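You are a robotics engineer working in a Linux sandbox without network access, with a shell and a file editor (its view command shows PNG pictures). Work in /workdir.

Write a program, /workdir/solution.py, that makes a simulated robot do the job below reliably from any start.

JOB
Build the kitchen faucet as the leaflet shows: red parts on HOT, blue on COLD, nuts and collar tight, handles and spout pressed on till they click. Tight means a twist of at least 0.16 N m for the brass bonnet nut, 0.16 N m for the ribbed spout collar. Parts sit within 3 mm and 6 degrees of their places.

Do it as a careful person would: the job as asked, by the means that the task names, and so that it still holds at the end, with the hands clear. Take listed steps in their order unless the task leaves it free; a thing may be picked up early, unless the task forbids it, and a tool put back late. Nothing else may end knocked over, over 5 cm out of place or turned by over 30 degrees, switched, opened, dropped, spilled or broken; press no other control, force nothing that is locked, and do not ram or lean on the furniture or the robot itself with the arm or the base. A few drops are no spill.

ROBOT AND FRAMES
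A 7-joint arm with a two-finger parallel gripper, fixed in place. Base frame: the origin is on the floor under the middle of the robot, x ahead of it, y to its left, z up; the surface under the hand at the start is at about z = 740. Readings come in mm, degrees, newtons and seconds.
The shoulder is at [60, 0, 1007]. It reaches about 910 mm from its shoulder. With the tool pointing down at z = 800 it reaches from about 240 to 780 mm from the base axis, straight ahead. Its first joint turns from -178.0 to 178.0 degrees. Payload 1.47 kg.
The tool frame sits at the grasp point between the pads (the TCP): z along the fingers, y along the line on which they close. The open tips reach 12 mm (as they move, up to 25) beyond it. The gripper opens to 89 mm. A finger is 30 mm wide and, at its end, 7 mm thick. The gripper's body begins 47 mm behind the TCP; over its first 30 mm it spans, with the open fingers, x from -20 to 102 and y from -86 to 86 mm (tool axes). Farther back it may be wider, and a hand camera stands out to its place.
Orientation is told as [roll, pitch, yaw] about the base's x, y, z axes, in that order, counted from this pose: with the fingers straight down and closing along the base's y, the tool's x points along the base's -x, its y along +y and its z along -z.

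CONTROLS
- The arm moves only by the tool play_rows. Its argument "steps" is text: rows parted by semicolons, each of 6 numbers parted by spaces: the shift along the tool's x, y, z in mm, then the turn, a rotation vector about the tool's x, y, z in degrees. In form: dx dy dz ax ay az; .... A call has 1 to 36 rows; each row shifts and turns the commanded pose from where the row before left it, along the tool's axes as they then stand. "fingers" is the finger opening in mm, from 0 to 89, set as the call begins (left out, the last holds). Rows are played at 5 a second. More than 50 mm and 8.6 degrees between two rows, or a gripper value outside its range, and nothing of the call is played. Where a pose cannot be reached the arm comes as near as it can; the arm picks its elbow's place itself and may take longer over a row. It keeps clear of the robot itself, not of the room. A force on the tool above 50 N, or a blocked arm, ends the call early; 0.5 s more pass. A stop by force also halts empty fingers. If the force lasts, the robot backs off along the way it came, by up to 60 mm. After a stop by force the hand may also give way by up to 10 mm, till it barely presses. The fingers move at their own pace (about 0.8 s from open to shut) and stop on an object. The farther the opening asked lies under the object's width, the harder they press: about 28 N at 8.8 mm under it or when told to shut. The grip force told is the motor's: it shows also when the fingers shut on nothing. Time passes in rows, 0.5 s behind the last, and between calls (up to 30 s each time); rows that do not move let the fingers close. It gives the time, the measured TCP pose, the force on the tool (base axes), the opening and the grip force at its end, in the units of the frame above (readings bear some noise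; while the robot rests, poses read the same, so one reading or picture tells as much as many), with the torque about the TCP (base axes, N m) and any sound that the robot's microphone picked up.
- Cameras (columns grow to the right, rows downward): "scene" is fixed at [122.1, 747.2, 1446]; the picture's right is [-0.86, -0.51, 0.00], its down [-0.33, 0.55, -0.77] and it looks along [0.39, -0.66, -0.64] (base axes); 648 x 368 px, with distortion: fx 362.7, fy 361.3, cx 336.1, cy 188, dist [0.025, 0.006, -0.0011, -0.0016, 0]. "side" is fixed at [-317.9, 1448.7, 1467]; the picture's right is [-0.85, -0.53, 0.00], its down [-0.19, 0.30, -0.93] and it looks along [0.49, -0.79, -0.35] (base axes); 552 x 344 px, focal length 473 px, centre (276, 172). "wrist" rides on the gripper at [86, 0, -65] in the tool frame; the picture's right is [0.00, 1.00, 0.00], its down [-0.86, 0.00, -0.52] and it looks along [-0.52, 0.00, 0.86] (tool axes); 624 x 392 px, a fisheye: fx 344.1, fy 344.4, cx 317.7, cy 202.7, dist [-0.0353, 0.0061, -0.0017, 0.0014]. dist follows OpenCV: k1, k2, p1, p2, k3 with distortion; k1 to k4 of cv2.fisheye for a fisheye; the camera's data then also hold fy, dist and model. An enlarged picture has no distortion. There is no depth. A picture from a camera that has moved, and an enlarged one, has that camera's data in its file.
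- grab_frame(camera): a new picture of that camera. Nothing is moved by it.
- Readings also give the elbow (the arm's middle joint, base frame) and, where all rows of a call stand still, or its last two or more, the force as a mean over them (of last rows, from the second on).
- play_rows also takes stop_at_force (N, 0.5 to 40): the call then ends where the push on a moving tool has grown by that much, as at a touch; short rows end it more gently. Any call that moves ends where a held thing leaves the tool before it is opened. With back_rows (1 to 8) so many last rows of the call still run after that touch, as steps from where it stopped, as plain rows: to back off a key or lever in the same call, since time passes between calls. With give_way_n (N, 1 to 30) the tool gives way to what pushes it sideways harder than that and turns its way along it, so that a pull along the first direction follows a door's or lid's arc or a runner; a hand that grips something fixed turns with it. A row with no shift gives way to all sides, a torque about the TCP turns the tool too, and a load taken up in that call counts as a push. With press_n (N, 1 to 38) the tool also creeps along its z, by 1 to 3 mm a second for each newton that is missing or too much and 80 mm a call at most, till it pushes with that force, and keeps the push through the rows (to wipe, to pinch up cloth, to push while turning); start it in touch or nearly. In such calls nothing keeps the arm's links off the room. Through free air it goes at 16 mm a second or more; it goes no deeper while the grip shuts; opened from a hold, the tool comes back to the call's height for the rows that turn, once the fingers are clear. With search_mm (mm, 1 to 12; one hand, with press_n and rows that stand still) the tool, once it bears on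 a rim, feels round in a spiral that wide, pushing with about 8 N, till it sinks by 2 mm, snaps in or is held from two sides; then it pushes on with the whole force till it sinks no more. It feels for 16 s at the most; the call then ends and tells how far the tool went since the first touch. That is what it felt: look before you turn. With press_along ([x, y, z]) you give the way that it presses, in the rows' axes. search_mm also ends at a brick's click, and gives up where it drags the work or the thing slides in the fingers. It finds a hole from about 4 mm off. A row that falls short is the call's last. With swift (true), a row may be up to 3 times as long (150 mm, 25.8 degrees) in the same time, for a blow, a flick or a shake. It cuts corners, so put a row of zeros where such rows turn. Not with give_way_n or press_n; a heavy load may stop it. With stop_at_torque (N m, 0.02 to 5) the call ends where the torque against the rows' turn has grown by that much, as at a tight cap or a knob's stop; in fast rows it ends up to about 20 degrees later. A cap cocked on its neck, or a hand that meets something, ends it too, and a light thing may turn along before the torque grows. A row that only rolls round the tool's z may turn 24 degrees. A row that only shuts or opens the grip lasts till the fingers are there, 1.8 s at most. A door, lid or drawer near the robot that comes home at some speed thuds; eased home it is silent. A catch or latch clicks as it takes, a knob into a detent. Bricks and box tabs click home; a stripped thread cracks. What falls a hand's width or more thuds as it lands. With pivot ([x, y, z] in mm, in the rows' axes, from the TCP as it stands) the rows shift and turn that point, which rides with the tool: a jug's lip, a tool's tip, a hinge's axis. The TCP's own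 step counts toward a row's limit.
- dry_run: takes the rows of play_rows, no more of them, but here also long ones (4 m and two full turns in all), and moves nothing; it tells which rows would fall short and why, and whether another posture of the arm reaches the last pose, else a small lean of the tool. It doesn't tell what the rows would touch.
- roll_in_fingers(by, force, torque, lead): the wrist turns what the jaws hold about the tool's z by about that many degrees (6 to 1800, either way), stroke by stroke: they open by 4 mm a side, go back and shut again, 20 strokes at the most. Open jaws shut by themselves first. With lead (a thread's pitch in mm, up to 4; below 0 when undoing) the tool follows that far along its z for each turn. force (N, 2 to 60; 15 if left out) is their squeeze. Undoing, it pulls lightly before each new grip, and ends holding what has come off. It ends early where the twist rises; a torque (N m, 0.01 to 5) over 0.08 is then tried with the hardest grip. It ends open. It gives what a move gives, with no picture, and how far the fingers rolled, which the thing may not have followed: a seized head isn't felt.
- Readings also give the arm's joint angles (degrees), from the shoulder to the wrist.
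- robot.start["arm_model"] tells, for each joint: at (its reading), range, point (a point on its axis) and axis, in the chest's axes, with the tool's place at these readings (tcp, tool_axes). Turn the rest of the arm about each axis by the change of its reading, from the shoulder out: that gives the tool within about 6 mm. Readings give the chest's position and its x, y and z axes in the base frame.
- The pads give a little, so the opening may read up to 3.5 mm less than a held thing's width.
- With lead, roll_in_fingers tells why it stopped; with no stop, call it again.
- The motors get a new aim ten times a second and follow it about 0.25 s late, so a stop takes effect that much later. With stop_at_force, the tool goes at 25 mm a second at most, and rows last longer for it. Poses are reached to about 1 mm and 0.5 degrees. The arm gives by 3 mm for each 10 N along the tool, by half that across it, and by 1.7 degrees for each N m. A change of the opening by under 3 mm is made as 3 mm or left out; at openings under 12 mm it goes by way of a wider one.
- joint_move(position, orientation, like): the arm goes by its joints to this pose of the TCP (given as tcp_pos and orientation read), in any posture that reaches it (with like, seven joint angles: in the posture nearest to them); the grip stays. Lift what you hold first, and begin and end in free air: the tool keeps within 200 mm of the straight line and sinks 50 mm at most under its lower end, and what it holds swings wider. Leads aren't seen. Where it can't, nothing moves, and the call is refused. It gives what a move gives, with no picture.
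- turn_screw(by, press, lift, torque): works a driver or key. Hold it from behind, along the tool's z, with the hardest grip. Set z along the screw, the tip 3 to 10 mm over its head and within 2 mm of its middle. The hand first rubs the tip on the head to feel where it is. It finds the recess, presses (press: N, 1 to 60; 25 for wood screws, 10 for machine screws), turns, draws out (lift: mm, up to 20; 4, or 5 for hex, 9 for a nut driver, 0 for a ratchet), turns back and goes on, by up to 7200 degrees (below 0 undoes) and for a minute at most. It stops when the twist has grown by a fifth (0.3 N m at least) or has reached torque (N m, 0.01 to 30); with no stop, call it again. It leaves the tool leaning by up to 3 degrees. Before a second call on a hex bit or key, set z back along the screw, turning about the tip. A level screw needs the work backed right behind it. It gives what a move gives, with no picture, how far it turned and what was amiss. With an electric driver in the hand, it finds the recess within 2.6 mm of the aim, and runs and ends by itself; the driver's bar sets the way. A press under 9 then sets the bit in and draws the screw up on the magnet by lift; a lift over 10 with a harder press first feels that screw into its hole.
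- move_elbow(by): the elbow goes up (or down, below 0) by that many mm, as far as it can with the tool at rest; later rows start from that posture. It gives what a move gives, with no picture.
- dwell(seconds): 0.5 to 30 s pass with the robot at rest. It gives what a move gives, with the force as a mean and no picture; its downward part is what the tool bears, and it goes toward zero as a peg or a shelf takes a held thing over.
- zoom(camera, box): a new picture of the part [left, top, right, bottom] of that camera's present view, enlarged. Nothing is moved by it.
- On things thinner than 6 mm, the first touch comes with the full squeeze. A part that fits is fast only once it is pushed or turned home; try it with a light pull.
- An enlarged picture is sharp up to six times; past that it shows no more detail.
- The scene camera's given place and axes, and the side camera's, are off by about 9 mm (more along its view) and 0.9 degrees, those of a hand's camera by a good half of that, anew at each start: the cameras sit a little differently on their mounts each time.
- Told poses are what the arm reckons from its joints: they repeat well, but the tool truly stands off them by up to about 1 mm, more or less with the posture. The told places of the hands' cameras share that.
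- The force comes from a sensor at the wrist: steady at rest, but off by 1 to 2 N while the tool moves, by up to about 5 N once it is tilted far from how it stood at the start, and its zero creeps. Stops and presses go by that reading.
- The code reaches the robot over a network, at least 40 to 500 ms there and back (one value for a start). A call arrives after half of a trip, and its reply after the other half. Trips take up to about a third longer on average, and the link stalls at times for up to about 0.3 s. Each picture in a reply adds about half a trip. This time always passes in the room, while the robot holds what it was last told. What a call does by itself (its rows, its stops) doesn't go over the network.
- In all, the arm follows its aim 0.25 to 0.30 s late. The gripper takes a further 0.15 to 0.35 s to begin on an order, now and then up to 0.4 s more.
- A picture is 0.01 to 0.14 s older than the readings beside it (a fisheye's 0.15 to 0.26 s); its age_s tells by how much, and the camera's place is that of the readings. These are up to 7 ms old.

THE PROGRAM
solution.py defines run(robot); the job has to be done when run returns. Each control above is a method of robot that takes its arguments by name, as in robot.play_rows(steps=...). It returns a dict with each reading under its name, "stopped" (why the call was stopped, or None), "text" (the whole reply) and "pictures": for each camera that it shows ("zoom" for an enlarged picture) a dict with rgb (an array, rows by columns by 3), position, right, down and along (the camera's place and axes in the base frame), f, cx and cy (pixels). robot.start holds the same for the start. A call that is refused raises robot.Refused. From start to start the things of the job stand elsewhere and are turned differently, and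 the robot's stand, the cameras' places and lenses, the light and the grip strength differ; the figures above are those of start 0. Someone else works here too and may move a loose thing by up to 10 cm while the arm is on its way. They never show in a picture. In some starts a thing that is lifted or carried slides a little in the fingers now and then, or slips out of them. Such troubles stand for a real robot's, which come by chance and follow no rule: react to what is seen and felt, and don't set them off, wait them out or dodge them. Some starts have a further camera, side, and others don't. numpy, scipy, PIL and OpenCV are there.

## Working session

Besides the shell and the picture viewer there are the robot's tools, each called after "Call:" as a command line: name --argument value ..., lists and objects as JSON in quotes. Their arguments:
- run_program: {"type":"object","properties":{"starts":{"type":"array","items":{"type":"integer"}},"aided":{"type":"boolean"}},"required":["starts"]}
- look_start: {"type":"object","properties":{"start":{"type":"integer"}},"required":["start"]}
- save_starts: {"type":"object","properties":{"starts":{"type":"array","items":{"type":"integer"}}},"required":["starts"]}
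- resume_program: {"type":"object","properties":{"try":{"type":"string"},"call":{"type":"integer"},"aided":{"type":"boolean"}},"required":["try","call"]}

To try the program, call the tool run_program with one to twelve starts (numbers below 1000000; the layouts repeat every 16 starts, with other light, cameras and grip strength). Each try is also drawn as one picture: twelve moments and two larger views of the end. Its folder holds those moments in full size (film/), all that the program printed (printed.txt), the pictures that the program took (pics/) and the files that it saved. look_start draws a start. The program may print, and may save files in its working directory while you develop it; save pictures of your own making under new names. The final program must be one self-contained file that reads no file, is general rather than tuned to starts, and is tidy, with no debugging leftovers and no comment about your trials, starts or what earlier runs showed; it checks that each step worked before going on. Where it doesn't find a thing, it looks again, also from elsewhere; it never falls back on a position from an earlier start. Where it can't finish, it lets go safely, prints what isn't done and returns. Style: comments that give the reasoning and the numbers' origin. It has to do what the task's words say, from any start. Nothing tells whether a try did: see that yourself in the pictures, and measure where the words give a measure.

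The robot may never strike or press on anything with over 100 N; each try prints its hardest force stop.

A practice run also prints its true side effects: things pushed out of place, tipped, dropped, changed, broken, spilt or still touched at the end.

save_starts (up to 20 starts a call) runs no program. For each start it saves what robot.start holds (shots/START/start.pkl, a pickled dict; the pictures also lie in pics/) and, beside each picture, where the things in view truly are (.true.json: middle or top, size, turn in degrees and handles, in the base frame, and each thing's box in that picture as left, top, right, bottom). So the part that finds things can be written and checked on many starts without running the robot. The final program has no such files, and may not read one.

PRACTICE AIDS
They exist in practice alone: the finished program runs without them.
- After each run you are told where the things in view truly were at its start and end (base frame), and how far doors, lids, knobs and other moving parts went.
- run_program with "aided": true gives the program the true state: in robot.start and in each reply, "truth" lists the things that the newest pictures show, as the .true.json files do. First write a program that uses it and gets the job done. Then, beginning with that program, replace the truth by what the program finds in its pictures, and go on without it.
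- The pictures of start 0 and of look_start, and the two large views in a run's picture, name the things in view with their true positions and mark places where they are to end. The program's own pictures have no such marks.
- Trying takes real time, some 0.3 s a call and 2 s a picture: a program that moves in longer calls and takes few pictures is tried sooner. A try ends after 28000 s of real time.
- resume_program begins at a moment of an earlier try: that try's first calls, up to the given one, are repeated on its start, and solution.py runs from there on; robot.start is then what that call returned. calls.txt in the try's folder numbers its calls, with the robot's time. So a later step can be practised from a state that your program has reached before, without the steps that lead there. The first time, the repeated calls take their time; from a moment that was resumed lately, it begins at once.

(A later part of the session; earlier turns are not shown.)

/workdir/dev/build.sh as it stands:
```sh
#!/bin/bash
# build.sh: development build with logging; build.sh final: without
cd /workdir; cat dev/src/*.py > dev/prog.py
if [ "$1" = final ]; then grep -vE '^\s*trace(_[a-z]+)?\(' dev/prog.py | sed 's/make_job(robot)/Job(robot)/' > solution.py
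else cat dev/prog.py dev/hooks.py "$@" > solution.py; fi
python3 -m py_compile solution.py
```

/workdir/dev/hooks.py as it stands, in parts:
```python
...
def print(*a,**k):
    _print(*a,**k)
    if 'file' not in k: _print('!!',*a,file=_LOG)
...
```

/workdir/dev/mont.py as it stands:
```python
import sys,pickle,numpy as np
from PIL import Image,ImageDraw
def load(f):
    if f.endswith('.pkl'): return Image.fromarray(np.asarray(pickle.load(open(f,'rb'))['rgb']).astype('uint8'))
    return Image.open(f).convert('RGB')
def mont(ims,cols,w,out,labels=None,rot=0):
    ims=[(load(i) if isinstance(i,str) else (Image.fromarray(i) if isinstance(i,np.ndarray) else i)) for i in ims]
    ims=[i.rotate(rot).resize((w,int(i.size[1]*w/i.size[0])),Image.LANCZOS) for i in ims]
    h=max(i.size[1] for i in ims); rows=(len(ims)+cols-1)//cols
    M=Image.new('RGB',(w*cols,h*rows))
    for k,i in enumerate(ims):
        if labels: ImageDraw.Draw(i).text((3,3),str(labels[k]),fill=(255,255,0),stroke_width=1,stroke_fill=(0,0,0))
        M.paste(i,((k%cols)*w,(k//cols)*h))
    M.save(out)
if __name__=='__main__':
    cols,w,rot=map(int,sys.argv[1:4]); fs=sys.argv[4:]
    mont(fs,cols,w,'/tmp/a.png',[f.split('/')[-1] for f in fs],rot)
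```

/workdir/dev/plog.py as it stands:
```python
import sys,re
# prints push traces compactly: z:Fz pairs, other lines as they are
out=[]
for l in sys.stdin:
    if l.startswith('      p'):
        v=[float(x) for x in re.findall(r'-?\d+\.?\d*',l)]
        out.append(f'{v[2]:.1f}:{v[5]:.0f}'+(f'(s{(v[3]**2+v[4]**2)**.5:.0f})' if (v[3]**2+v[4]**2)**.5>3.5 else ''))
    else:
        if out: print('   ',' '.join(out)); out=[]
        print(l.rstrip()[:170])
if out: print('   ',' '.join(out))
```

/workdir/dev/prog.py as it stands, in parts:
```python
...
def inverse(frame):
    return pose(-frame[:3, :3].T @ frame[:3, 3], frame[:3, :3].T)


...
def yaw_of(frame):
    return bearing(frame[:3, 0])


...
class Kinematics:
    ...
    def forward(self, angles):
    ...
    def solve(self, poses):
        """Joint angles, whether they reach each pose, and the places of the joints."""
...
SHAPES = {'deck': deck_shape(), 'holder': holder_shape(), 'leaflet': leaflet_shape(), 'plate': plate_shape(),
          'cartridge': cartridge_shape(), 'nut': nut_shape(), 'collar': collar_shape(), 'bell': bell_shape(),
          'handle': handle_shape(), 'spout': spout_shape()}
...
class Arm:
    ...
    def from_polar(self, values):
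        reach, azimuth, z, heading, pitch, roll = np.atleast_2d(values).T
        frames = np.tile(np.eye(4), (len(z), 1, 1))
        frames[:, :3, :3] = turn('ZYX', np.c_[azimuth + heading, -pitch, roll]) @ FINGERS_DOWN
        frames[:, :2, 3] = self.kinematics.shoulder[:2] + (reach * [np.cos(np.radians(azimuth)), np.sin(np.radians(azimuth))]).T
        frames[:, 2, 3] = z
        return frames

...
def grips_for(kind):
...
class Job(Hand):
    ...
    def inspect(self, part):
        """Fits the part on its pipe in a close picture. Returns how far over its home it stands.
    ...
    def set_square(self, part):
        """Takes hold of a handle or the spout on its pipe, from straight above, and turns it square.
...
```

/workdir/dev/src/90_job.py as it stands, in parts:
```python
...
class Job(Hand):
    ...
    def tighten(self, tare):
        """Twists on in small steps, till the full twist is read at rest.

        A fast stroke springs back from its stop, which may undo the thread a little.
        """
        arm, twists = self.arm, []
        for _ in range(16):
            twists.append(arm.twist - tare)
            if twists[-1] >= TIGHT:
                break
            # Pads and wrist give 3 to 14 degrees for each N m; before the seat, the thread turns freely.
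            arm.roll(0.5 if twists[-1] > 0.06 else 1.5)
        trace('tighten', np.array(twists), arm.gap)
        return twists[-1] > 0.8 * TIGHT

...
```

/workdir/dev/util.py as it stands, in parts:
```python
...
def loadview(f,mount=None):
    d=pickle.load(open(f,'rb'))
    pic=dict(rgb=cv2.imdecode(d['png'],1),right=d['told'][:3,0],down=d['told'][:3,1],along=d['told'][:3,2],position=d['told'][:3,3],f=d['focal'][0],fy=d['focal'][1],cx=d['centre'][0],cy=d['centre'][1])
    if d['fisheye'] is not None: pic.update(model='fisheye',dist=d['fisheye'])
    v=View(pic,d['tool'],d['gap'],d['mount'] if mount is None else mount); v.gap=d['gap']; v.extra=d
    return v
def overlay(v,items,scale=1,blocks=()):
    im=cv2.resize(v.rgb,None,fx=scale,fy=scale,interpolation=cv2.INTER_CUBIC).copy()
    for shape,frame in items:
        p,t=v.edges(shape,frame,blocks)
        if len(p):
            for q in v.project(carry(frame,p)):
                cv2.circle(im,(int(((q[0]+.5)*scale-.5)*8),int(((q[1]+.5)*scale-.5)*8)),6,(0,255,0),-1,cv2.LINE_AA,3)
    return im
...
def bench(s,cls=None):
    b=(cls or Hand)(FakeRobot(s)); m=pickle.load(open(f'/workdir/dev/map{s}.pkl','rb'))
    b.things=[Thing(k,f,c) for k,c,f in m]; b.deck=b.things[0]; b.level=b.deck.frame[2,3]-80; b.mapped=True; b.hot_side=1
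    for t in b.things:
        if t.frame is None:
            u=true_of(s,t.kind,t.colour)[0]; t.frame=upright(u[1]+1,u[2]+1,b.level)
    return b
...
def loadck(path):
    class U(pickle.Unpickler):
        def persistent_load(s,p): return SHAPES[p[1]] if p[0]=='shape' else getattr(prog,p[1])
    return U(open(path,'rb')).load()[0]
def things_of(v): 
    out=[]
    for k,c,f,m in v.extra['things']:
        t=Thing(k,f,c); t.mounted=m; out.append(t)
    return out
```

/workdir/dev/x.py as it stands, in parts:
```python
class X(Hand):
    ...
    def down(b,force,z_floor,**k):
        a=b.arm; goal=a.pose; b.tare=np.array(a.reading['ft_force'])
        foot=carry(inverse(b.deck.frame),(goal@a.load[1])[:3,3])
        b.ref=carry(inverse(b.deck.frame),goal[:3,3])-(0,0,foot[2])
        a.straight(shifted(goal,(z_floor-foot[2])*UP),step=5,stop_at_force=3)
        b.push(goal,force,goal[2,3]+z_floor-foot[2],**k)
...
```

```bash
cd /workdir; sed -i 's/arm.roll(0.5 if twists\[-1\] > 0.06 else 1.5)/arm.roll(0.5 if twists[-1] > 0.06 else 1.0)/; s/for _ in range(16):$/for _ in range(20):/' dev/src/90_job.py; grep -n "range(20)" dev/src/90_job.py; python3 - <<'E'
import pickle
for n in (2,10,26,3,19,4): print(n,pickle.load(open(f'/workdir/shots/{n}/start.pkl','rb'))['tcp_pos'])
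E
```

```text
258:        for _ in range(20):
2 [367.0, 136.4, 1082.7]
10 [445.2, 88.5, 1136.9]
26 [397.6, -71.9, 1061.7]
3 [363.9, -187.3, 1146.9]
19 [288.5, -249.5, 1073.4]
4 [29.9, 514.6, 1070.7]
```

```bash
cd /workdir; cat > dev/t5.py <<'E'
_run=run
def run(robot):
    tcp=list(robot.start['tcp_pos'])
    if tcp==[397.6, -71.9, 1061.7]:
        g=grips_for('spout'); g[:]=[x for x in g if x.pitch>=45 or x.cost==0]
    if tcp==[367.0, 136.4, 1082.7]:
        sc=Job.stand_clear
        def sc2(self):
            for part in (self.steps[8][0],self.steps[10][0]):
                real=Job.askew
                Job.askew=lambda s,p:real(s,p)-8
                self.set_square(part); Job.askew=real; self.inspect(part)
                self.set_square(part); self.inspect(part)
            sc(self)
        Job.stand_clear=sc2
    _run(robot)
E
dev/build.sh dev/t5.py
```

```text
(no output)
```

Call:
run_program --starts '[2,26,38,42,44,45,46,47,49,52]' --aided true

```text
start 2: the program ran to its end; ended at 1171 s after 818 calls; force stops 0; side effects: none; picture: runs/029_start2/film.png
truly, at the start (base frame, mm): chrome deck plate middle [241.0, 280.0, 746.0], turned 131.0 degrees; red valve cartridge middle [501.0, 350.0, 771.0], turned 39.0 degrees; chrome bell cover middle [173.0, 750.0, 758.0], turned 157.0 degrees; blue valve cartridge middle [298.0, 335.0, 771.0], turned -17.0 degrees; chrome bell cover middle [7.0, 466.0, 758.0], turned -99.0 degrees; brass bonnet nut middle [330.0, 534.0, 747.0], turned -121.0 degrees; brass bonnet nut middle [116.0, 605.0, 747.0], turned -79.0 degrees; red cross handle middle [485.0, 143.0, 756.0], turned 164.0 degrees; blue cross handle middle [601.0, 381.0, 756.0], turned 127.0 degrees; ribbed spout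 collar middle [123.0, 453.0, 755.0], turned -129.0 degrees; gooseneck spout middle [553.0, 239.0, 847.0], turned 45.0 degrees
truly, at the end (base frame, mm): chrome deck plate middle [333.0, 418.0, 826.0], turned 135.0 degrees; chrome bell cover middle [404.0, 346.0, 850.0], turned 128.0 degrees; blue valve cartridge middle [404.0, 345.0, 859.0], turned 13.0 degrees; chrome bell cover middle [260.0, 489.0, 850.0], turned -128.0 degrees; brass bonnet nut middle [260.0, 489.0, 852.0], turned -164.0 degrees; red cross handle middle [260.0, 489.0, 887.0], turned -44.0 degrees; blue cross handle middle [404.0, 345.0, 887.0], turned -135.0 degrees; ribbed spout collar middle [332.0, 417.0, 848.0], turned -156.0 degrees; gooseneck spout middle [294.0, 379.0, 936.0], turned -45.0 degrees
nut: the fingers stopped at 37.3 mm, which is not the nut
nut: the fingers stopped at 37.3 mm, which is not the nut
the faucet is built

start 26: the program ran to its end; ended at 1366 s after 813 calls; force stops 0; side effects: none; picture: runs/029_start26/film.png
truly, at the start (base frame, mm): chrome deck plate middle [455.0, 124.0, 746.0], turned -24.0 degrees; red valve cartridge middle [755.0, 114.0, 771.0], turned -104.0 degrees; chrome bell cover middle [449.0, 421.0, 758.0], turned -166.0 degrees; blue valve cartridge middle [750.0, -68.0, 771.0], turned 166.0 degrees; chrome bell cover middle [256.0, 308.0, 758.0], turned 93.0 degrees; brass bonnet nut middle [308.0, 243.0, 747.0], turned 175.0 degrees; brass bonnet nut middle [562.0, 327.0, 747.0], turned 101.0 degrees; red cross handle middle [691.0, -123.0, 756.0], turned 19.0 degrees; blue cross handle middle [605.0, 12.0, 756.0], turned -12.0 degrees; ribbed spout collar middle [398.0, 366.0, 755.0], turned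 52.0 degrees; gooseneck spout middle [800.0, -8.0, 847.0], turned 45.0 degrees
truly, at the end (base frame, mm): chrome deck plate middle [580.0, 170.0, 826.0], turned -45.0 degrees; chrome bell cover middle [508.0, 242.0, 850.0], turned 164.0 degrees; chrome bell cover middle [651.0, 98.0, 850.0], turned 32.0 degrees; brass bonnet nut middle [508.0, 242.0, 852.0], turned 166.0 degrees; brass bonnet nut middle [652.0, 98.0, 852.0], turned -39.0 degrees; red cross handle middle [508.0, 242.0, 887.0], turned 46.0 degrees; blue cross handle middle [652.0, 98.0, 887.0], turned 135.0 degrees; ribbed spout collar middle [580.0, 170.0, 848.0], turned 25.0 degrees; gooseneck spout middle [542.0, 131.0, 936.0], turned -44.0 degrees
the faucet is built

start 38: the program ran to its end; ended at 1334 s after 666 calls; force stops 0; side effects: none; picture: runs/029_start38/film.png
truly, at the start (base frame, mm): chrome deck plate middle [293.0, 425.0, 746.0], turned -18.0 degrees; red valve cartridge middle [410.0, 243.0, 771.0], turned 175.0 degrees; chrome bell cover middle [37.0, 588.0, 758.0], turned -64.0 degrees; chrome bell cover middle [194.0, 637.0, 758.0], turned -102.0 degrees; brass bonnet nut middle [135.0, 561.0, 747.0], turned 178.0 degrees; brass bonnet nut middle [184.0, 796.0, 747.0], turned -156.0 degrees; red cross handle middle [564.0, 239.0, 756.0], turned 175.0 degrees; blue cross handle middle [650.0, 414.0, 756.0], turned 108.0 degrees; ribbed spout collar middle [357.0, 650.0, 755.0], turned -82.0 degrees; gooseneck spout middle [624.0, 310.0, 847.0], turned 45.0 degrees
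truly, at the end (base frame, mm): chrome deck plate middle [404.0, 488.0, 826.0], turned 135.0 degrees; red valve cartridge middle [410.0, 243.0, 771.0], turned 175.0 degrees; chrome bell cover middle [37.0, 588.0, 758.0], turned -64.0 degrees; blue valve cartridge middle [536.0, 473.0, 771.0], turned 70.0 degrees; chrome bell cover middle [194.0, 637.0, 758.0], turned -102.0 degrees; brass bonnet nut middle [135.0, 561.0, 747.0], turned 178.0 degrees; brass bonnet nut middle [184.0, 796.0, 747.0], turned -156.0 degrees; red cross handle middle [564.0, 239.0, 756.0], turned 175.0 degrees; blue cross handle middle [650.0, 414.0, 756.0], turned 108.0 degrees; ribbed spout collar middle [357.0, 650.0, 755.0], turned -82.0 degrees; gooseneck spout middle [624.0, 310.0, 847.0], turned 45.0 degrees
plate: the plate slipped out of the fingers
plate: joint_move was refused: it found no way there; nothing moved
plate: joint_move was refused: it found no way there; nothing moved
plate: joint_move was refused: it found no way there; nothing moved
plate: joint_move was refused: it found no way there; nothing moved
plate: joint_move was refused: it found no way there; nothing moved
plate: joint_move was refused: it found no way there; nothing moved
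plate: joint_move was refused: it found no way there; nothing moved
stopped: joint_move was refused: it found no way there; nothing moved
not done: plate, red cartridge, blue cartridge, nut, nut, collar, bell, bell, red handle, blue handle, spout

start 42: the program ran to its end; ended at 1067 s after 735 calls; force stops 0; side effects: none; picture: runs/029_start42/film.png
truly, at the start (base frame, mm): chrome deck plate middle [455.0, 124.0, 746.0], turned -24.0 degrees; red valve cartridge middle [755.0, 114.0, 771.0], turned -104.0 degrees; chrome bell cover middle [449.0, 421.0, 758.0], turned -166.0 degrees; blue valve cartridge middle [750.0, -68.0, 771.0], turned 166.0 degrees; chrome bell cover middle [256.0, 308.0, 758.0], turned 93.0 degrees; brass bonnet nut middle [308.0, 243.0, 747.0], turned 175.0 degrees; brass bonnet nut middle [562.0, 327.0, 747.0], turned 101.0 degrees; red cross handle middle [691.0, -123.0, 756.0], turned 19.0 degrees; blue cross handle middle [605.0, 12.0, 756.0], turned -12.0 degrees; ribbed spout collar middle [398.0, 366.0, 755.0], turned 52.0 degrees; gooseneck spout middle [800.0, -8.0, 847.0], turned 45.0 degrees
truly, at the end (base frame, mm): chrome deck plate middle [579.0, 170.0, 826.0], turned -45.0 degrees; chrome bell cover middle [507.0, 242.0, 850.0], turned 164.0 degrees; blue valve cartridge middle [652.0, 98.0, 859.0], turned -164.0 degrees; chrome bell cover middle [651.0, 98.0, 850.0], turned 33.0 degrees; brass bonnet nut middle [508.0, 242.0, 853.0], turned 166.0 degrees; brass bonnet nut middle [652.0, 98.0, 852.0], turned -44.0 degrees; red cross handle middle [508.0, 242.0, 887.0], turned 45.0 degrees; blue cross handle middle [652.0, 98.0, 887.0], turned 135.0 degrees; ribbed spout collar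 middle [580.0, 170.0, 848.0], turned 26.0 degrees; gooseneck spout middle [541.0, 132.0, 936.0], turned -46.0 degrees
the faucet is built

start 44: the program ran to its end; ended at 1470 s after 956 calls; force stops 0; side effects: faucet cold handle on the floor; picture: runs/029_start44/film.png
truly, at the start (base frame, mm): chrome deck plate middle [315.0, 346.0, 746.0], turned 139.0 degrees; red valve cartridge middle [657.0, 455.0, 771.0], turned -115.0 degrees; chrome bell cover middle [111.0, 565.0, 758.0], turned -169.0 degrees; blue valve cartridge middle [385.0, 191.0, 771.0], turned -179.0 degrees; chrome bell cover middle [216.0, 743.0, 758.0], turned 107.0 degrees; brass bonnet nut middle [163.0, 472.0, 747.0], turned 128.0 degrees; brass bonnet nut middle [174.0, 632.0, 747.0], turned -139.0 degrees; red cross handle middle [449.0, 162.0, 756.0], turned -60.0 degrees; blue cross handle middle [541.0, 228.0, 756.0], turned -52.0 degrees; ribbed spout collar middle [54.0, 617.0, 755.0], turned -81.0 degrees; gooseneck spout middle [588.0, 275.0, 847.0], turned 45.0 degrees
truly, at the end (base frame, mm): chrome deck plate middle [368.0, 452.0, 826.0], turned 135.0 degrees; red valve cartridge middle [296.0, 524.0, 859.0], turned -88.0 degrees; chrome bell cover middle [295.0, 524.0, 850.0], turned 161.0 degrees; blue valve cartridge middle [440.0, 381.0, 859.0], turned -172.0 degrees; chrome bell cover middle [439.0, 381.0, 850.0], turned 76.0 degrees; brass bonnet nut middle [439.0, 381.0, 852.0], turned 15.0 degrees; brass bonnet nut middle [296.0, 524.0, 852.0], turned -135.0 degrees; red cross handle middle [296.0, 524.0, 887.0], turned -135.0 degrees; blue cross handle middle [-593.0, -392.0, 18.0], turned -146.0 degrees; ribbed spout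 collar middle [368.0, 453.0, 848.0], turned -111.0 degrees; gooseneck spout middle [588.0, 275.0, 847.0], turned 45.0 degrees
blue handle: the blue handle slipped out of the fingers
blue handle: joint_move was refused: it found no way there; nothing moved
blue handle: joint_move was refused: it found no way there; nothing moved
blue handle: joint_move was refused: it found no way there; nothing moved
blue handle: joint_move was refused: it found no way there; nothing moved
blue handle: joint_move was refused: it found no way there; nothing moved
blue handle: joint_move was refused: it found no way there; nothing moved
blue handle: joint_move was refused: it found no way there; nothing moved
stopped: joint_move was refused: it found no way there; nothing moved
not done: blue handle, spout

start 45: the program ran to its end; ended at 1153 s after 793 calls; force stops 0; side effects: none; picture: runs/029_start45/film.png
truly, at the start (base frame, mm): chrome deck plate middle [509.0, 40.0, 746.0], turned -117.0 degrees; red valve cartridge middle [426.0, -117.0, 771.0], turned 117.0 degrees; chrome bell cover middle [702.0, 442.0, 758.0], turned 143.0 degrees; blue valve cartridge middle [722.0, -166.0, 771.0], turned 69.0 degrees; chrome bell cover middle [470.0, 265.0, 758.0], turned -42.0 degrees; brass bonnet nut middle [554.0, 388.0, 747.0], turned -31.0 degrees; brass bonnet nut middle [544.0, 212.0, 747.0], turned 85.0 degrees; red cross handle middle [486.0, -235.0, 756.0], turned -90.0 degrees; blue cross handle middle [591.0, -227.0, 756.0], turned 28.0 degrees; ribbed spout collar middle [620.0, 306.0, 755.0], turned 57.0 degrees; gooseneck spout middle [660.0, -222.0, 847.0], turned 0.0 degrees
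truly, at the end (base frame, mm): chrome deck plate middle [631.0, 59.0, 826.0], turned -90.0 degrees; red valve cartridge middle [630.0, 161.0, 859.0], turned 147.0 degrees; chrome bell cover middle [631.0, 162.0, 850.0], turned 113.0 degrees; blue valve cartridge middle [630.0, -41.0, 859.0], turned 9.0 degrees; chrome bell cover middle [631.0, -42.0, 850.0], turned -72.0 degrees; brass bonnet nut middle [630.0, 161.0, 853.0], turned -58.0 degrees; brass bonnet nut middle [630.0, -42.0, 852.0], turned -89.0 degrees; red cross handle middle [486.0, -235.0, 756.0], turned -90.0 degrees; blue cross handle middle [591.0, -227.0, 756.0], turned 28.0 degrees; ribbed spout collar middle [630.0, 60.0, 848.0], turned 29.0 degrees; gooseneck spout middle [660.0, -222.0, 847.0], turned 0.0 degrees
red handle: joint_move was refused: it found no way there; nothing moved
red handle: joint_move was refused: it found no way there; nothing moved
red handle: joint_move was refused: it found no way there; nothing moved
red handle: joint_move was refused: it found no way there; nothing moved
red handle: joint_move was refused: it found no way there; nothing moved
red handle: joint_move was refused: it found no way there; nothing moved
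red handle: joint_move was refused: it found no way there; nothing moved
red handle: joint_move was refused: it found no way there; nothing moved
stopped: joint_move was refused: it found no way there; nothing moved
not done: red handle, blue handle, spout

start 46: the program ran to its end; ended at 147 s after 67 calls; force stops 0; side effects: none; picture: runs/029_start46/film.png
truly, at the start (base frame, mm): chrome deck plate middle [448.0, 312.0, 746.0], turned 133.0 degrees; red valve cartridge middle [687.0, 141.0, 771.0], turned -4.0 degrees; chrome bell cover middle [233.0, 471.0, 758.0], turned 168.0 degrees; blue valve cartridge middle [449.0, 216.0, 771.0], turned 174.0 degrees; chrome bell cover middle [163.0, 539.0, 758.0], turned 119.0 degrees; brass bonnet nut middle [298.0, 339.0, 747.0], turned 167.0 degrees; brass bonnet nut middle [276.0, 641.0, 747.0], turned 132.0 degrees; red cross handle middle [565.0, 121.0, 756.0], turned -78.0 degrees; blue cross handle middle [786.0, 347.0, 756.0], turned 21.0 degrees; ribbed spout collar middle [309.0, 501.0, 755.0], turned -68.0 degrees; gooseneck spout middle [694.0, 239.0, 847.0], turned 45.0 degrees
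truly, at the end (base frame, mm): chrome deck plate middle [448.0, 312.0, 746.0], turned 133.0 degrees; red valve cartridge middle [687.0, 141.0, 771.0], turned -4.0 degrees; chrome bell cover middle [233.0, 471.0, 758.0], turned 168.0 degrees; blue valve cartridge middle [449.0, 216.0, 771.0], turned 174.0 degrees; chrome bell cover middle [163.0, 539.0, 758.0], turned 119.0 degrees; brass bonnet nut middle [298.0, 339.0, 747.0], turned 167.0 degrees; brass bonnet nut middle [276.0, 641.0, 747.0], turned 132.0 degrees; red cross handle middle [565.0, 121.0, 756.0], turned -78.0 degrees; blue cross handle middle [786.0, 347.0, 756.0], turned 21.0 degrees; ribbed spout collar middle [309.0, 501.0, 755.0], turned -68.0 degrees; gooseneck spout middle [694.0, 239.0, 847.0], turned 45.0 degrees
stopped: joint_move was refused: it found no way there; nothing moved
not done: plate, red cartridge, blue cartridge, nut, nut, collar, bell, bell, red handle, blue handle, spout

start 47: the program ran to its end; ended at 1885 s after 1192 calls; force stops 0; side effects: none; picture: runs/029_start47/film.png
truly, at the start (base frame, mm): chrome deck plate middle [487.0, -44.0, 746.0], turned -85.0 degrees; red valve cartridge middle [496.0, -212.0, 771.0], turned 99.0 degrees; chrome bell cover middle [454.0, 301.0, 758.0], turned -70.0 degrees; blue valve cartridge middle [417.0, -131.0, 771.0], turned 46.0 degrees; chrome bell cover middle [446.0, 207.0, 758.0], turned 128.0 degrees; brass bonnet nut middle [589.0, 215.0, 747.0], turned 67.0 degrees; brass bonnet nut middle [538.0, 280.0, 747.0], turned -1.0 degrees; red cross handle middle [676.0, -326.0, 756.0], turned 165.0 degrees; blue cross handle middle [536.0, -388.0, 756.0], turned 49.0 degrees; ribbed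 spout collar middle [671.0, 88.0, 755.0], turned -71.0 degrees; gooseneck spout middle [610.0, -322.0, 847.0], turned 0.0 degrees
truly, at the end (base frame, mm): chrome deck plate middle [579.0, -40.0, 826.0], turned 90.0 degrees; red valve cartridge middle [580.0, 62.0, 859.0], turned -142.0 degrees; chrome bell cover middle [580.0, -142.0, 850.0], turned -130.0 degrees; blue valve cartridge middle [580.0, -141.0, 859.0], turned 45.0 degrees; chrome bell cover middle [581.0, 61.0, 850.0], turned 98.0 degrees; brass bonnet nut middle [580.0, 61.0, 852.0], turned 29.0 degrees; brass bonnet nut middle [580.0, -142.0, 852.0], turned -133.0 degrees; red cross handle middle [580.0, 61.0, 887.0], turned -180.0 degrees; blue cross handle middle [583.0, -356.0, 759.0], turned 49.0 degrees; ribbed spout collar middle [580.0, -40.0, 848.0], turned -78.0 degrees; gooseneck spout middle [610.0, -322.0, 847.0], turned 0.0 degrees
blue handle: the hand met something on its way to the blue handle
blue handle: the blue handle does not keep its place
blue handle: the blue handle does not keep its place
blue handle: the blue handle does not keep its place
blue handle: the blue handle does not keep its place
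blue handle: the blue handle does not keep its place
blue handle: the blue handle does not keep its place
blue handle: the blue handle does not keep its place
stopped: the blue handle does not keep its place
not done: blue handle, spout

start 49: the program ran to its end; ended at 1097 s after 763 calls; force stops 0; side effects: none; picture: runs/029_start49/film.png
truly, at the start (base frame, mm): chrome deck plate middle [307.0, 155.0, 746.0], turned -95.0 degrees; red valve cartridge middle [563.0, 53.0, 771.0], turned -147.0 degrees; chrome bell cover middle [347.0, 407.0, 758.0], turned -123.0 degrees; blue valve cartridge middle [353.0, -57.0, 771.0], turned -41.0 degrees; chrome bell cover middle [579.0, 471.0, 758.0], turned -77.0 degrees; brass bonnet nut middle [273.0, 456.0, 747.0], turned 19.0 degrees; brass bonnet nut middle [584.0, 334.0, 747.0], turned 41.0 degrees; red cross handle middle [357.0, -187.0, 756.0], turned -145.0 degrees; blue cross handle middle [452.0, -189.0, 756.0], turned 180.0 degrees; ribbed spout collar middle [511.0, 405.0, 755.0], turned -100.0 degrees; gooseneck spout middle [510.0, -172.0, 847.0], turned 0.0 degrees; steel panel cover middle [385.0, 617.0, 764.0], turned -90.0 degrees
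truly, at the end (base frame, mm): chrome deck plate middle [480.0, 109.0, 826.0], turned -90.0 degrees; chrome bell cover middle [480.0, 8.0, 850.0], turned 179.0 degrees; blue valve cartridge middle [480.0, 8.0, 859.0], turned -40.0 degrees; chrome bell cover middle [480.0, 211.0, 850.0], turned -77.0 degrees; brass bonnet nut middle [480.0, 8.0, 852.0], turned -29.0 degrees; brass bonnet nut middle [480.0, 211.0, 853.0], turned 61.0 degrees; red cross handle middle [480.0, 211.0, 887.0], turned -91.0 degrees; blue cross handle middle [480.0, 8.0, 887.0], turned 0.0 degrees; ribbed spout collar middle [480.0, 110.0, 848.0], turned -128.0 degrees; gooseneck spout middle [426.0, 110.0, 936.0], turned -91.0 degrees; faucet leaflet middle [737.0, 53.0, 873.0], turned -83.0 degrees
the faucet is built

start 52: the program ran to its end; ended at 1143 s after 820 calls; force stops 0; side effects: none; picture: runs/029_start52/film.png
truly, at the start (base frame, mm): chrome deck plate middle [192.0, 367.0, 746.0], turned -22.0 degrees; red valve cartridge middle [514.0, 415.0, 771.0], turned -47.0 degrees; chrome bell cover middle [58.0, 486.0, 758.0], turned -18.0 degrees; blue valve cartridge middle [365.0, 273.0, 771.0], turned 60.0 degrees; chrome bell cover middle [117.0, 655.0, 758.0], turned -55.0 degrees; brass bonnet nut middle [205.0, 734.0, 747.0], turned 37.0 degrees; brass bonnet nut middle [316.0, 572.0, 747.0], turned -49.0 degrees; red cross handle middle [293.0, 201.0, 756.0], turned 87.0 degrees; blue cross handle middle [467.0, 179.0, 756.0], turned 83.0 degrees; ribbed spout collar middle [42.0, 575.0, 755.0], turned 128.0 degrees; gooseneck spout middle [518.0, 274.0, 847.0], turned 45.0 degrees
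truly, at the end (base frame, mm): chrome deck plate middle [297.0, 453.0, 826.0], turned -45.0 degrees; chrome bell cover middle [369.0, 380.0, 850.0], turned -48.0 degrees; blue valve cartridge middle [369.0, 380.0, 859.0], turned 0.0 degrees; chrome bell cover middle [225.0, 525.0, 850.0], turned -54.0 degrees; brass bonnet nut middle [225.0, 524.0, 852.0], turned 25.0 degrees; brass bonnet nut middle [369.0, 381.0, 852.0], turned -115.0 degrees; red cross handle middle [225.0, 524.0, 887.0], turned 135.0 degrees; blue cross handle middle [369.0, 381.0, 887.0], turned -134.0 degrees; ribbed spout collar middle [297.0, 453.0, 848.0], turned 99.0 degrees; gooseneck spout middle [258.0, 415.0, 936.0], turned -46.0 degrees
nut: the fingers stopped at 22.0 mm, which is not the nut
spout: the spout did not come up
the faucet is built
```

```bash
cd /workdir; for s in 38 45 46 44; do echo "== $s"; grep -E '^      q|refused' runs/029_start$s/log.txt | cut -c1-150 | uniq | head -14; done; echo; grep -c '^      q' runs/029_start*/log.txt; grep -h -E '^lens|^checked' runs/029_start*/log.txt | cut -c1-140
```

```text
== 38
      q [ 55 -32   0 142   0  25   0] [-28  -3  25  -2  31   4 -23] 81
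      q [ 66   9   0  94 -15  72  75] [-120  -32  108    0   23   -1  -16] 86
      q [ 55  21   0  75   0  84 120] [-139  -53  119   -1   28    5  -16] 86
      q [ 86  -2   0 110   0  56   0] [-152    3  153    0   -1    0    1] 3
      q [ 78 -33   0 145 -49  48  80] [-151   69  158   -2  -13   13    9] 82
      q [ 23 -23   0 131   0  57   0] [-102   74  126   -4  -48   20   38] 237
      q [27 34  0 61  0 69  0] [-162  -72  149   -1   21    2   -9] 41
      q [27 35  0 58  0 72  0] [-163  -73  148   -1   21    2   -9] 40
      q [53 27  0 70  0 68  0] [-158  -57  147   -1   18    2   -9] 44
      q [53 27  0 73  0 66 -1] [-157  -57  147   -1   18    2   -9] 45
      q [ 85  26   0  83 -43  43  66] [-144  -59  132    2   36   -8  -19] 82
      q [ 64  33   0  83   0  65 120] [-155  -70  146   -1   22    3  -12] 64
      q [64 33  0 84  0 63  0] [-158  -69  151   -1   19    2  -11] 54
      q [  64   32    0   83    0   64 -120] [-157  -69  149   -1   20    2  -11] 57
== 45
      q [ 18   5   0 100 -15  72  76] [-110  -23  100    0   20   -1  -14] 79
      q [  6  15   0  82   0  82 120] [-130  -46  110   -1   29    6  -18] 99
      q [ 38  -9   0 118   0  56   0] [-145   20  148    0   -8    0    6] 30
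      q [ 31 -36   0 141 -27  60  64] [-152   76  160   -2  -15    9   12] 87
      q [-27 -22   0 131   0  57  -1] [-104   72  126   -4  -47   19   37] 228
      q [-21  34   0  61   0  70   0] [-153  -76  131   -2   34    6  -15] 67
      q [-21  35   0  58   0  72   0] [-154  -77  131   -1   34    5  -14] 64
      q [ 5 21  0 79  0 64  0] [-141  -51  126   -1   28    4  -15] 77
      q [ 5 22  0 80  0 63  0] [-142  -52  127   -1   28    5  -15] 78
      q [27 52  0 33  0 82  0] [-171 -106  149   -3   27    3   -6] 15
      q [ 16  27   0  92   0  61 120] [-136  -68  121   -2   38    9  -22] 122
      q [16 27  0 93  0 60  0] [-155  -58  149    0   18    2  -11] 56
      q [  16   27    0   92    0   61 -120] [-154  -58  147    0   18    2  -11] 58
      q [  6  21   0  94   0  66 -90] [-144  -47  136   -1   20    3  -13] 69
== 46
      q [  0 -32   0 127   0  63   0] [ 31  -3 -22  -1 -17   2  14] 83
      q [ 56   7   0  96 -15  72  75] [-60  11  70  -1 -18   6  12] 70
      q [ 45  18   0  78   0  83 120] [-38   7  51  -1 -20   3  12] 64
      q [ 77 -13   0 122   0  56   0] [-49  -6  44   0  17   2 -13] 69
      q [ 68 -35   0 146 -48  49  79] [-54 -17  45   3  57 -14 -42] 200
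      q [ 13 -14   0 123   0  56   0] [ 32  -2 -29   0 -10   1   8] 40
      q [119  -6   0 101 -57 116 110] [-110   20  120   -1   -9   11    6] 59
!! stopped: joint_move was refused: it found no way there; nothing moved
      q [ 85 -14   0 105   0  89   0] [-66  83 132  -7 -57  36  52] 317
== 44
      q [ -1 -32   0 127   1  63  -1] [ 39  -5 -27  -1 -23   4  19] 109
      q [ 60   6   0 101 -15  68  69] [-63   9  70  -1 -15   5  10] 60
      q [ 56  10   0  90   0  81 120] [-50   7  60   0 -15   2  10] 58
      q [ 89  -8   0 118   0  55   0] [-97  40 111  -2 -37  10  27] 149
      q [  69  -25    0  127    0   78 -139] [-96  82 128  -4 -42  20  42] 270
      q [ 21 -33   0 138   0  59   0] [-151   68  157   -1  -18    3   15] 84
      q [26 22  0 80  0 63  0] [-155  -47  146   -1   16    2   -9] 44
      q [26 22  0 78  0 65  0] [-155  -47  146    0   16    2   -9] 44
      q [54 15  0 87  0 63  0] [-153  -33  148    0   11    1   -7] 35
      q [54 16  0 89  0 61  0] [-153  -34  148    0   12    1   -7] 36
      q [76 46  0 41  0 78  0] [-169  -95  151   -1   23    2   -7] 24
      q [ 66  23   0  97   0  59 120] [-134  -62  120   -2   36    8  -22] 121
      q [66 24  0 97  0 58 -1] [-155  -51  150    0   15    2  -10] 50
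      q [  66   23    0   97    0   59 -120] [-156  -49  151    0   14    1   -9] 47

runs/029_start2/log.txt:16
runs/029_start26/log.txt:16
runs/029_start38/log.txt:84
runs/029_start42/log.txt:23
runs/029_start44/log.txt:60
runs/029_start45/log.txt:28
runs/029_start46/log.txt:8
runs/029_start47/log.txt:9
runs/029_start49/log.txt:20
runs/029_start52/log.txt:25
lens [-0.57 -0.73 -0.7  -0.52 -0.39 -0.37 -0.27 -0.53]
lens [-0.68 -0.73 -0.39 -0.28 -0.62 -0.71 -0.34 -0.38]
lens [-0.47 -0.82 -0.6  -0.59 -0.41 -0.4  -0.61 -0.68]
lens [-0.68 -0.81 -0.39 -0.4  -0.77 -0.42 -0.43 -0.6 ]
lens [-0.86 -0.54 -0.07 -0.24 -0.46 -0.61 -0.38 -0.87]
checked blue handle 90 [650.11 167.45] 0.0
lens [-0.54 -0.86 -0.46 -0.38 -0.64 -0.34 -0.4  -0.39]
lens [-0.46 -0.73 -0.47 -0.28 -0.6  -0.55 -0.34 -0.42]
lens [-0.5  -0.6  -0.56 -0.38 -0.51 -0.55 -0.68 -0.51]
checked blue handle 81 [ 576.75 -362.51] 1.24
checked blue handle 85 [ 576.69 -362.08] 1.28
checked blue handle 90 [ 576.64 -362.2 ] 1.32
checked blue handle 94 [ 576.33 -362.42] 1.29
checked blue handle 99 [ 576.5  -362.51] 1.32
checked blue handle 103 [ 576.63 -362.16] 1.26
checked blue handle 108 [ 575.78 -362.22] 1.23
checked blue handle 113 [ 576.39 -361.91] 1.4
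checked blue handle 117 [ 576.02 -362.12] 1.27
checked blue handle 122 [ 576.73 -362.05] 1.24
checked blue handle 127 [ 576.63 -362.45] 1.31
checked blue handle 131 [ 575.92 -362.08] 1.22
checked blue handle 136 [ 576.28 -362.19] 1.26
checked blue handle 141 [ 575.83 -361.69] 1.2
checked blue handle 145 [ 576.46 -362.36] 1.3
checked blue handle 150 [ 576.45 -362.  ] 1.36
checked blue handle 154 [ 576.25 -361.73] 1.25
checked blue handle 158 [ 576.56 -362.39] 1.35
checked blue handle 163 [ 575.7  -362.29] 1.21
checked blue handle 167 [ 576.8  -362.07] 1.3
checked blue handle 172 [ 576.03 -362.06] 1.21
checked blue handle 177 [ 575.81 -362.03] 1.21
checked blue handle 182 [ 576.63 -362.37] 1.35
checked blue handle 186 [ 576.29 -361.79] 1.31
checked blue handle 190 [ 576.81 -362.4 ] 1.33
checked blue handle 194 [ 576.54 -362.55] 1.3
checked blue handle 198 [ 575.94 -362.22] 1.25
checked blue handle 203 [ 576.77 -362.  ] 1.37
lens [-0.51 -0.51 -0.57 -0.61 -0.42 -0.66 -0.47 -0.43]
lens [-0.56 -0.61 -0.56 -0.33 -0.18 -0.48 -0.58 -0.56]
```

```bash
cd /workdir; echo == 44; awk '/CK step9/{f=1} f' runs/029_start44/log.txt | python3 dev/plog.py | cut -c1-260 | head -14; echo == 47;  awk '/CK step9/{f=1} f' runs/029_start47/log.txt | python3 dev/plog.py | cut -c1-200 | head -24; echo == 2; awk '/CK step10/{f=1} f' runs/029_start2/log.txt | python3 dev/plog.py | cut -c1-200 | tail -22;  echo == 52; awk '/CK step10/{f=1} f' runs/029_start52/log.txt | python3 dev/plog.py | cut -c1-220 | head -16
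```

```text
== 44
CK step9 call 728 t 1035.3 real 2155
grip blue handle 63.3 (-30, 58, 72, np.float64(60.0))
grip blue handle 63.3 (-30, 58, 72, np.float64(60.0))
      q [ 66 -10   0 126   0  63   6] [-39  -2  36   0   8   1  -7] 38
close blue handle 83 2.26 [2.54 0.15 0.  ] 1.5
grip blue handle 66.6 (-40, 58, 72, np.float64(60.0))
close blue handle 84 2.22 [-0.29 -0.51  0.  ] 0.1
  in hand blue handle 85 0.0 [0.62 0.57] [ 1.06  0.06 -1.94] [ 0. -0.  0.]
      q [ 64   4   0 114 -33  86 -49] [-45   2  47  -1  -3   2   3] 21
!! blue handle: the blue handle slipped out of the fingers
    call < _call2 < take_posture < keep_posture < travel < bring_over < mount < fit_part
  ## at failure 1082.0 [354.5, 299.8, 978.0] [-0.4, -40.5, -57.3] F [0.0, -1.1, 1.3] M [0.23, 0.06, 0.03] gap 46.0 ['heard: thud', 'stopped: the held thing left the tool;
  ## play_rows 1086.3 [322.0, 285.7, 942.1] [0.2, 30.0, -165.0] F [1.0, -1.3, 0.4] M [0.17, 0.11, 0.12] gap 88.8 ['heard: thud']
      q [ 53 -28   0 156 -35  33  65] [-29  -4  30   2  29  -5 -21] 82
== 47
CK step9 call 690 t 1027.2 real 2171
grip blue handle 16.9 (-10, 45, 59, np.int64(14))
grip blue handle 16.9 (-10, 45, 59, np.int64(14))
close blue handle 77 2.34 [0.24 0.29 0.  ] 0.6
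!! blue handle: the hand met something on its way to the blue handle
    reach_in < grasp < take < mount < fit_part
  ## at failure 1044.9 [539.1, -426.9, 858.7] [-0.2, -10.0, 94.0] F [0.5, -0.1, 0.3] M [0.02, 0.07, 0.0] gap 59.1
grip blue handle 16.9 (-10, 45, 59, np.int64(14))
grip blue handle 16.9 (-10, 45, 59, np.int64(14))
close blue handle 78 0.0 [ 3.33 -2.07  0.  ] 10.6
      q [-34  -2   0 132 -37  29  64] [ 30   0 -30   0  -2   1   1] 5
      q [-65 -36   0 147  67  51 -93] [  76  -42  -60    2 -116  -16   82] 353
checked blue handle 81 [ 576.75 -362.51] 1.24
grip blue handle 54.2 (-30, 58, 72, np.float64(50.0))
close blue handle 82 0.75 [-1.76  4.84  0.  ] 19.8
checked blue handle 85 [ 576.69 -362.08] 1.28
grip blue handle 54.1 (-30, 58, 72, np.float64(50.0))
close blue handle 86 0.85 [-7.43 -1.59  0.  ] 9.4
grip blue handle 39.0 (-20, 45, 59, np.int64(24))
close blue handle 87 0.47 [5.83 1.94 0.  ] 10.6
checked blue handle 90 [ 576.64 -362.2 ] 1.32
grip blue handle 54.2 (-30, 58, 72, np.float64(50.0))
close blue handle 91 0.75 [-3.67  3.59  0.  ] 8.5
checked blue handle 94 [ 576.33 -362.42] 1.29
== 2
CK step10 call 726 t 1026.8 real 2146
grip spout 7.4 (0, 18, 42, 0)
grip spout 7.4 (0, 18, 42, 0)
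close spout 81 2.37 [ 1.49  0.2  -0.01] 2.6
  in hand spout 82 2.04 [0.57 0.45] [-0.57 -0.03  0.45] [-0.   -0.19  0.  ]
  in hand spout 83 1.94 [0.58 0.48] [-0.22  0.06  0.29] [ 0.    0.24 -0.  ]
    8.0:0 7.8:5
foot spout 0 7.8
inspect spout 84 1.93 [0.  0.  9.2] -179.2
    9.2:1 9.0:3 8.7:7 8.7:10 8.6:12 8.3:16
  ## play_rows 1091.6 [331.0, 416.1, 987.0] [0.0, 1.4, -134.2] F [3.9, 5.6, 16.2] M [0.04, -0.01, 0.0] gap 18.8 ['heard: snap']
    7.6:16(s7)
inspect spout 85 2.34 [0.  0.  9.2] -179.7
CK step11 call 781 t 1100.2 real 2281
turned square red handle -7.7 stopped in row 2: the torque grew by the amount asked; the commanded pose is now the measured one 0.11
inspect red handle 86 1.69 [ 0.33  0.13 51.3 ] -178.9
turned square red handle 1.1 stopped in row 1: the torque grew by the amount asked; the commanded pose is now the measured one -0.04
inspect red handle 87 1.76 [ 0.06  0.2  51.06] -179.5
turned square spout -7.7 stopped in row 2: the torque grew by the amount asked; the commanded pose is now the measured one 0.21
inspect spout 88 2.49 [0.  0.  9.2] -179.8
inspect spout 89 2.48 [0.  0.  9.2] -179.8
!! the faucet is built
== 52
CK step10 call 752 t 1049.6 real 2218
grip spout 7.5 (0, 18, 42, 0)
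grip spout 7.5 (0, 18, 42, 0)
close spout 84 2.43 [-0.7   0.14 -0.01] 1.4
lift stopped stopped in row 2: the force on the tool changed by as much as was asked; the commanded pose now lies on the row's line, as far along as the tool got [  7.5  
!! spout: the spout did not come up
    take < mount < fit_part
  ## at failure 1077.1 [482.4, 307.6, 978.4] [-0.2, 1.2, -46.2] F [0.2, 0.9, 0.7] M [-0.13, 0.04, 0.0] gap 42.5
grip spout 7.5 (0, 18, 42, 0)
grip spout 7.5 (0, 18, 42, 0)
close spout 85 2.43 [1.9  0.27 0.04] 2.5
  in hand spout 86 2.18 [0.66 0.6 ] [-0.81 -0.12 -1.3 ] [0.  0.4 0. ]
  in hand spout 87 2.21 [0.37 0.59] [0.68 0.01 1.02] [0.   4.39 0.  ]
  in hand spout 88 2.07 [0.69 0.63] [-0.43  0.03 -0.35] [0.  0.3 0. ]
    8.8:2 8.7:4 8.6:6
foot spout 0 8.6
```

```bash
cd /workdir; cat > /tmp/a.py <<'E'
import sys; sys.path.insert(0,'/workdir/dev')
from util import *
W=[]
for d,n in (('47',77),('47',78),('47',81),('47',82),('44',84),('44',85)):
    v=loadview('/workdir/runs/029_start%s/view%03d.pkl'%(d,n)); T=things_of(v); sp=[t for t in T if str(t)=='blue handle'][0]
    f=v.tool@v.extra['load'][2] if v.extra['load'] else sp.frame
    W.append(cv2.resize(overlay(v,[(sp.shape,f)] if f is not None else [],1),(420,420)))
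im=np.vstack([np.hstack(W[i:i+3]) for i in (0,3)])
cv2.imwrite('/tmp/a.png',im[...,::-1])
b=bench(12); print(b.arm.kinematics.forward(np.radians([[64,4,0,114,-33,86,-49]]))[1])
E
python3 /tmp/a.py; grep -B4 -A1 ' 1082.0 s' runs/029_start44/calls.txt; grep -h 'in hand' runs/02[89]_start*/log.txt -H | python3 -c "
import sys,re,numpy as np
for l in sys.stdin:
    m=re.findall(r'\[([^\]]*)\]',l); t=np.array(m[1].split(),float); r=np.array(m[2].split(),float)
    if np.linalg.norm(t)>2.5 or abs(r[1])>2.5: print(l[5:16],l.split('in hand')[1].split('[')[0],t,r[1])
"
```

```text
[[352.88 300.89 981.  ]]
740 1071.8 s dwell
741 1071.9 s zoom
742 1074.9 s play_rows
743 1080.3 s play_rows
744 1082.0 s joint_move
745 1086.3 s play_rows
028_start32  red handle 78 1.89  [-3.04  0.41 -1.3 ] 27.38
028_start39  spout 87 1.9  [-1.06  0.14  2.75] -0.29
028_start40  red cartridge 34 2.75  [-4.44 -0.04  3.84] 11.9
028_start40  red cartridge 35 2.83  [ 4.34 -0.01 -3.7 ] -2.23
028_start40  spout 93 1.87  [ 1.15 -0.02 -4.79] -0.0
028_start45  plate 38 1.25  [-3.49  0.23  3.79] 3.2
028_start45  plate 39 1.31  [-0.14  0.03 -1.59] 3.43
028_start45  plate 40 1.41  [-0.86 -0.06  0.38] 3.43
028_start45  plate 41 1.65  [ 1.88 -0.29 -3.15] 5.45
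029_start2/  red cartridge 34 2.92  [-0.34  0.02  1.19] 7.9
029_start38  plate 28 1.72  [-0.23 -0.45  1.95] -3.92
029_start42  spout 84 2.25  [-2.85 -0.23 -0.05] 1.44
029_start44  bell 72 1.6  [-3.16  0.02 16.86] 0.08
029_start49  nut 49 1.48  [-0.15 -0.02  3.75] -0.19
029_start49  bell 65 1.5  [-0.14 -0.1   4.87] -1.49
029_start52  spout 87 2.21  [0.68 0.01 1.02] 4.39
```

View /tmp/a.png

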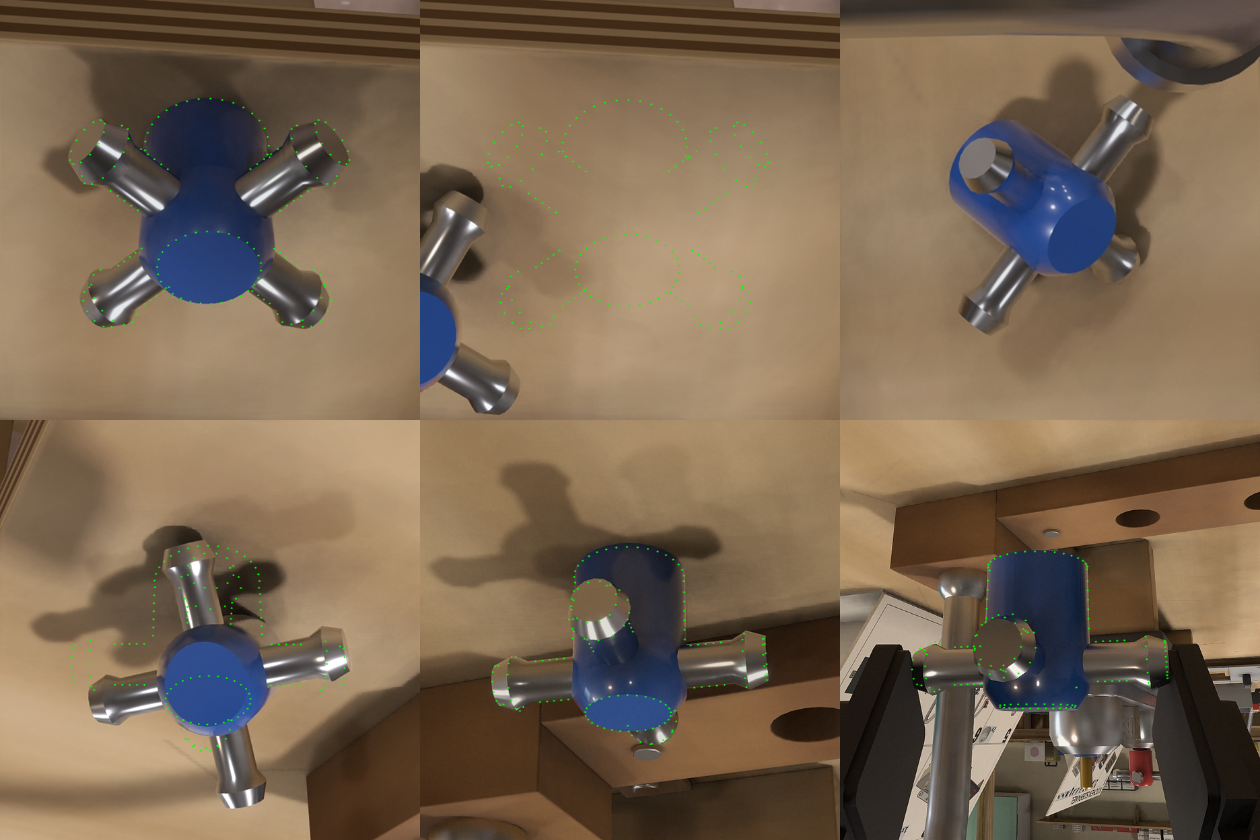

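```bash
cd /workdir
grep 'lift stopped' runs/02[89]_start*/log.txt | sed 's/stopped in row.*tool got//' | cut -c1-120; grep -B3 -A6 'in hand bell 72' runs/029_start44/log.txt | python3 dev/plog.py | cut -c1-160;  grep -B2 -A4 'in hand nut 49' runs/029_start49/log.txt | python3 dev/plog.py| cut -c1-160; cat > /tmp/a.py <<'E'
import sys; sys.path.insert(0,'/workdir/dev')
from util import *
for d in sorted(glob.glob('/workdir/runs/029_*/ck_survey.pkl')):
    b=loadck(d); sp=b.steps[-1][0]; h=b.things[2]
    print(d[14:26],(inverse(h.frame)@sp.frame)[:3,3],(h.frame[:3,:3].T@sp.frame[:3,2]*57.3)[:2],round(yaw_of(inverse(b.deck.frame)@sp.frame),1))
b=bench(3); a=b.arm
for z in (760,860,1000,1130):
    print(z,[(r,int(a.kinematics.solve(a.from_polar([r,0,z,0,0,0]))[0][0,1])) for r in range(250,560,50)])
W=[]
for d,n in (('44',72),('44',73),('49',49),('49',65)):
    v=loadview('/workdir/runs/029_start%s/view%03d.pkl'%(d,n)); f=v.tool@v.extra['load'][2]
    W.append(cv2.resize(overlay(v,[(SHAPES[v.extra['load'][0]],f)],1),(330,330)))
cv2.imwrite('/tmp/a.png',np.hstack(W)[...,::-1])
E
python3 /tmp/a.py
```

```text
runs/028_start40/log.txt:lift stopped  [ 1.5 -1.1  0. ]
runs/029_start2/log.txt:lift stopped  [ 1.4  0.3 -0.5]
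runs/029_start2/log.txt:lift stopped  [ 0.  -0.3 -0.6]
runs/029_start52/log.txt:lift stopped  [  7.5  -5.4 -10. ]
grip bell 10.1 (10, 49, 63, np.float64(10.0))
      q [ 78   8   0 122  -1  40   4] [-30   1  30   0  -7   0   5] 22
close bell 71 1.8 [0.62 0.81 0.  ] 0.0
  in hand bell 72 1.6 [-0.01  0.81] [-3.16  0.02 16.86] [ 0.    0.08 -0.  ]
  in hand bell 73 1.62 [0.9  0.82] [-0.06  0.08 -0.1 ] [-0.    0.04 -0.  ]
    12.8:1 12.8:3 12.8:5
foot bell 0 12.8
inspect bell 74 1.7 [-0.52  0.57 12.45] -30.0
close nut 47 1.52 [-1.52  0.78  0.  ] 0.2
  in hand nut 48 1.34 [0.81 0.73] [-1.43  0.12  1.44] [ 0.   -1.31  0.  ]
  in hand nut 49 1.48 [0.23 0.79] [-0.15 -0.02  3.75] [-0.   -0.19 -0.  ]
  in hand nut 50 1.52 [0.89 0.81] [ 0.08 -0.03  0.08] [ 0.    0.11 -0.  ]
    32.4:1 32.4:5 32.4:6
029_start2/c [-0.86  0.41 -0.72] [ 0.11 -2.03] -89.2
029_start26/ [-0.18 -0.58 -1.3 ] [-0.15 -1.22] -89.9
029_start38/ [-0.29 -0.17 -1.27] [ 0.18 -1.62] -90.0
029_start42/ [ 0.63 -0.77 -2.39] [-0.13 -1.03] -90.1
029_start44/ [-0.7  -0.22 -1.45] [-0.19 -2.  ] -89.8
029_start45/ [-0.44 -0.5  -0.43] [-0.4  -2.33] -95.9
029_start47/ [-0.45  0.34  1.44] [ 0.27 -1.98] -89.4
029_start49/ [ 1.01  1.39 -0.12] [-0.33 -2.3 ] -90.2
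029_start52/ [-1.05 -0.38 -1.36] [ 0.1  -1.58] -89.6
760 [(250, -12), (300, -3), (350, 4), (400, 11), (450, 18), (500, 24), (550, 32)]
860 [(250, -37), (300, -24), (350, -13), (400, -3), (450, 4), (500, 13), (550, 21)]
1000 [(250, -46), (300, -35), (350, -24), (400, -14), (450, -4), (500, 4), (550, 14)]
1130 [(250, -42), (300, -32), (350, -23), (400, -13), (450, -4), (500, 6), (550, 17)]
```

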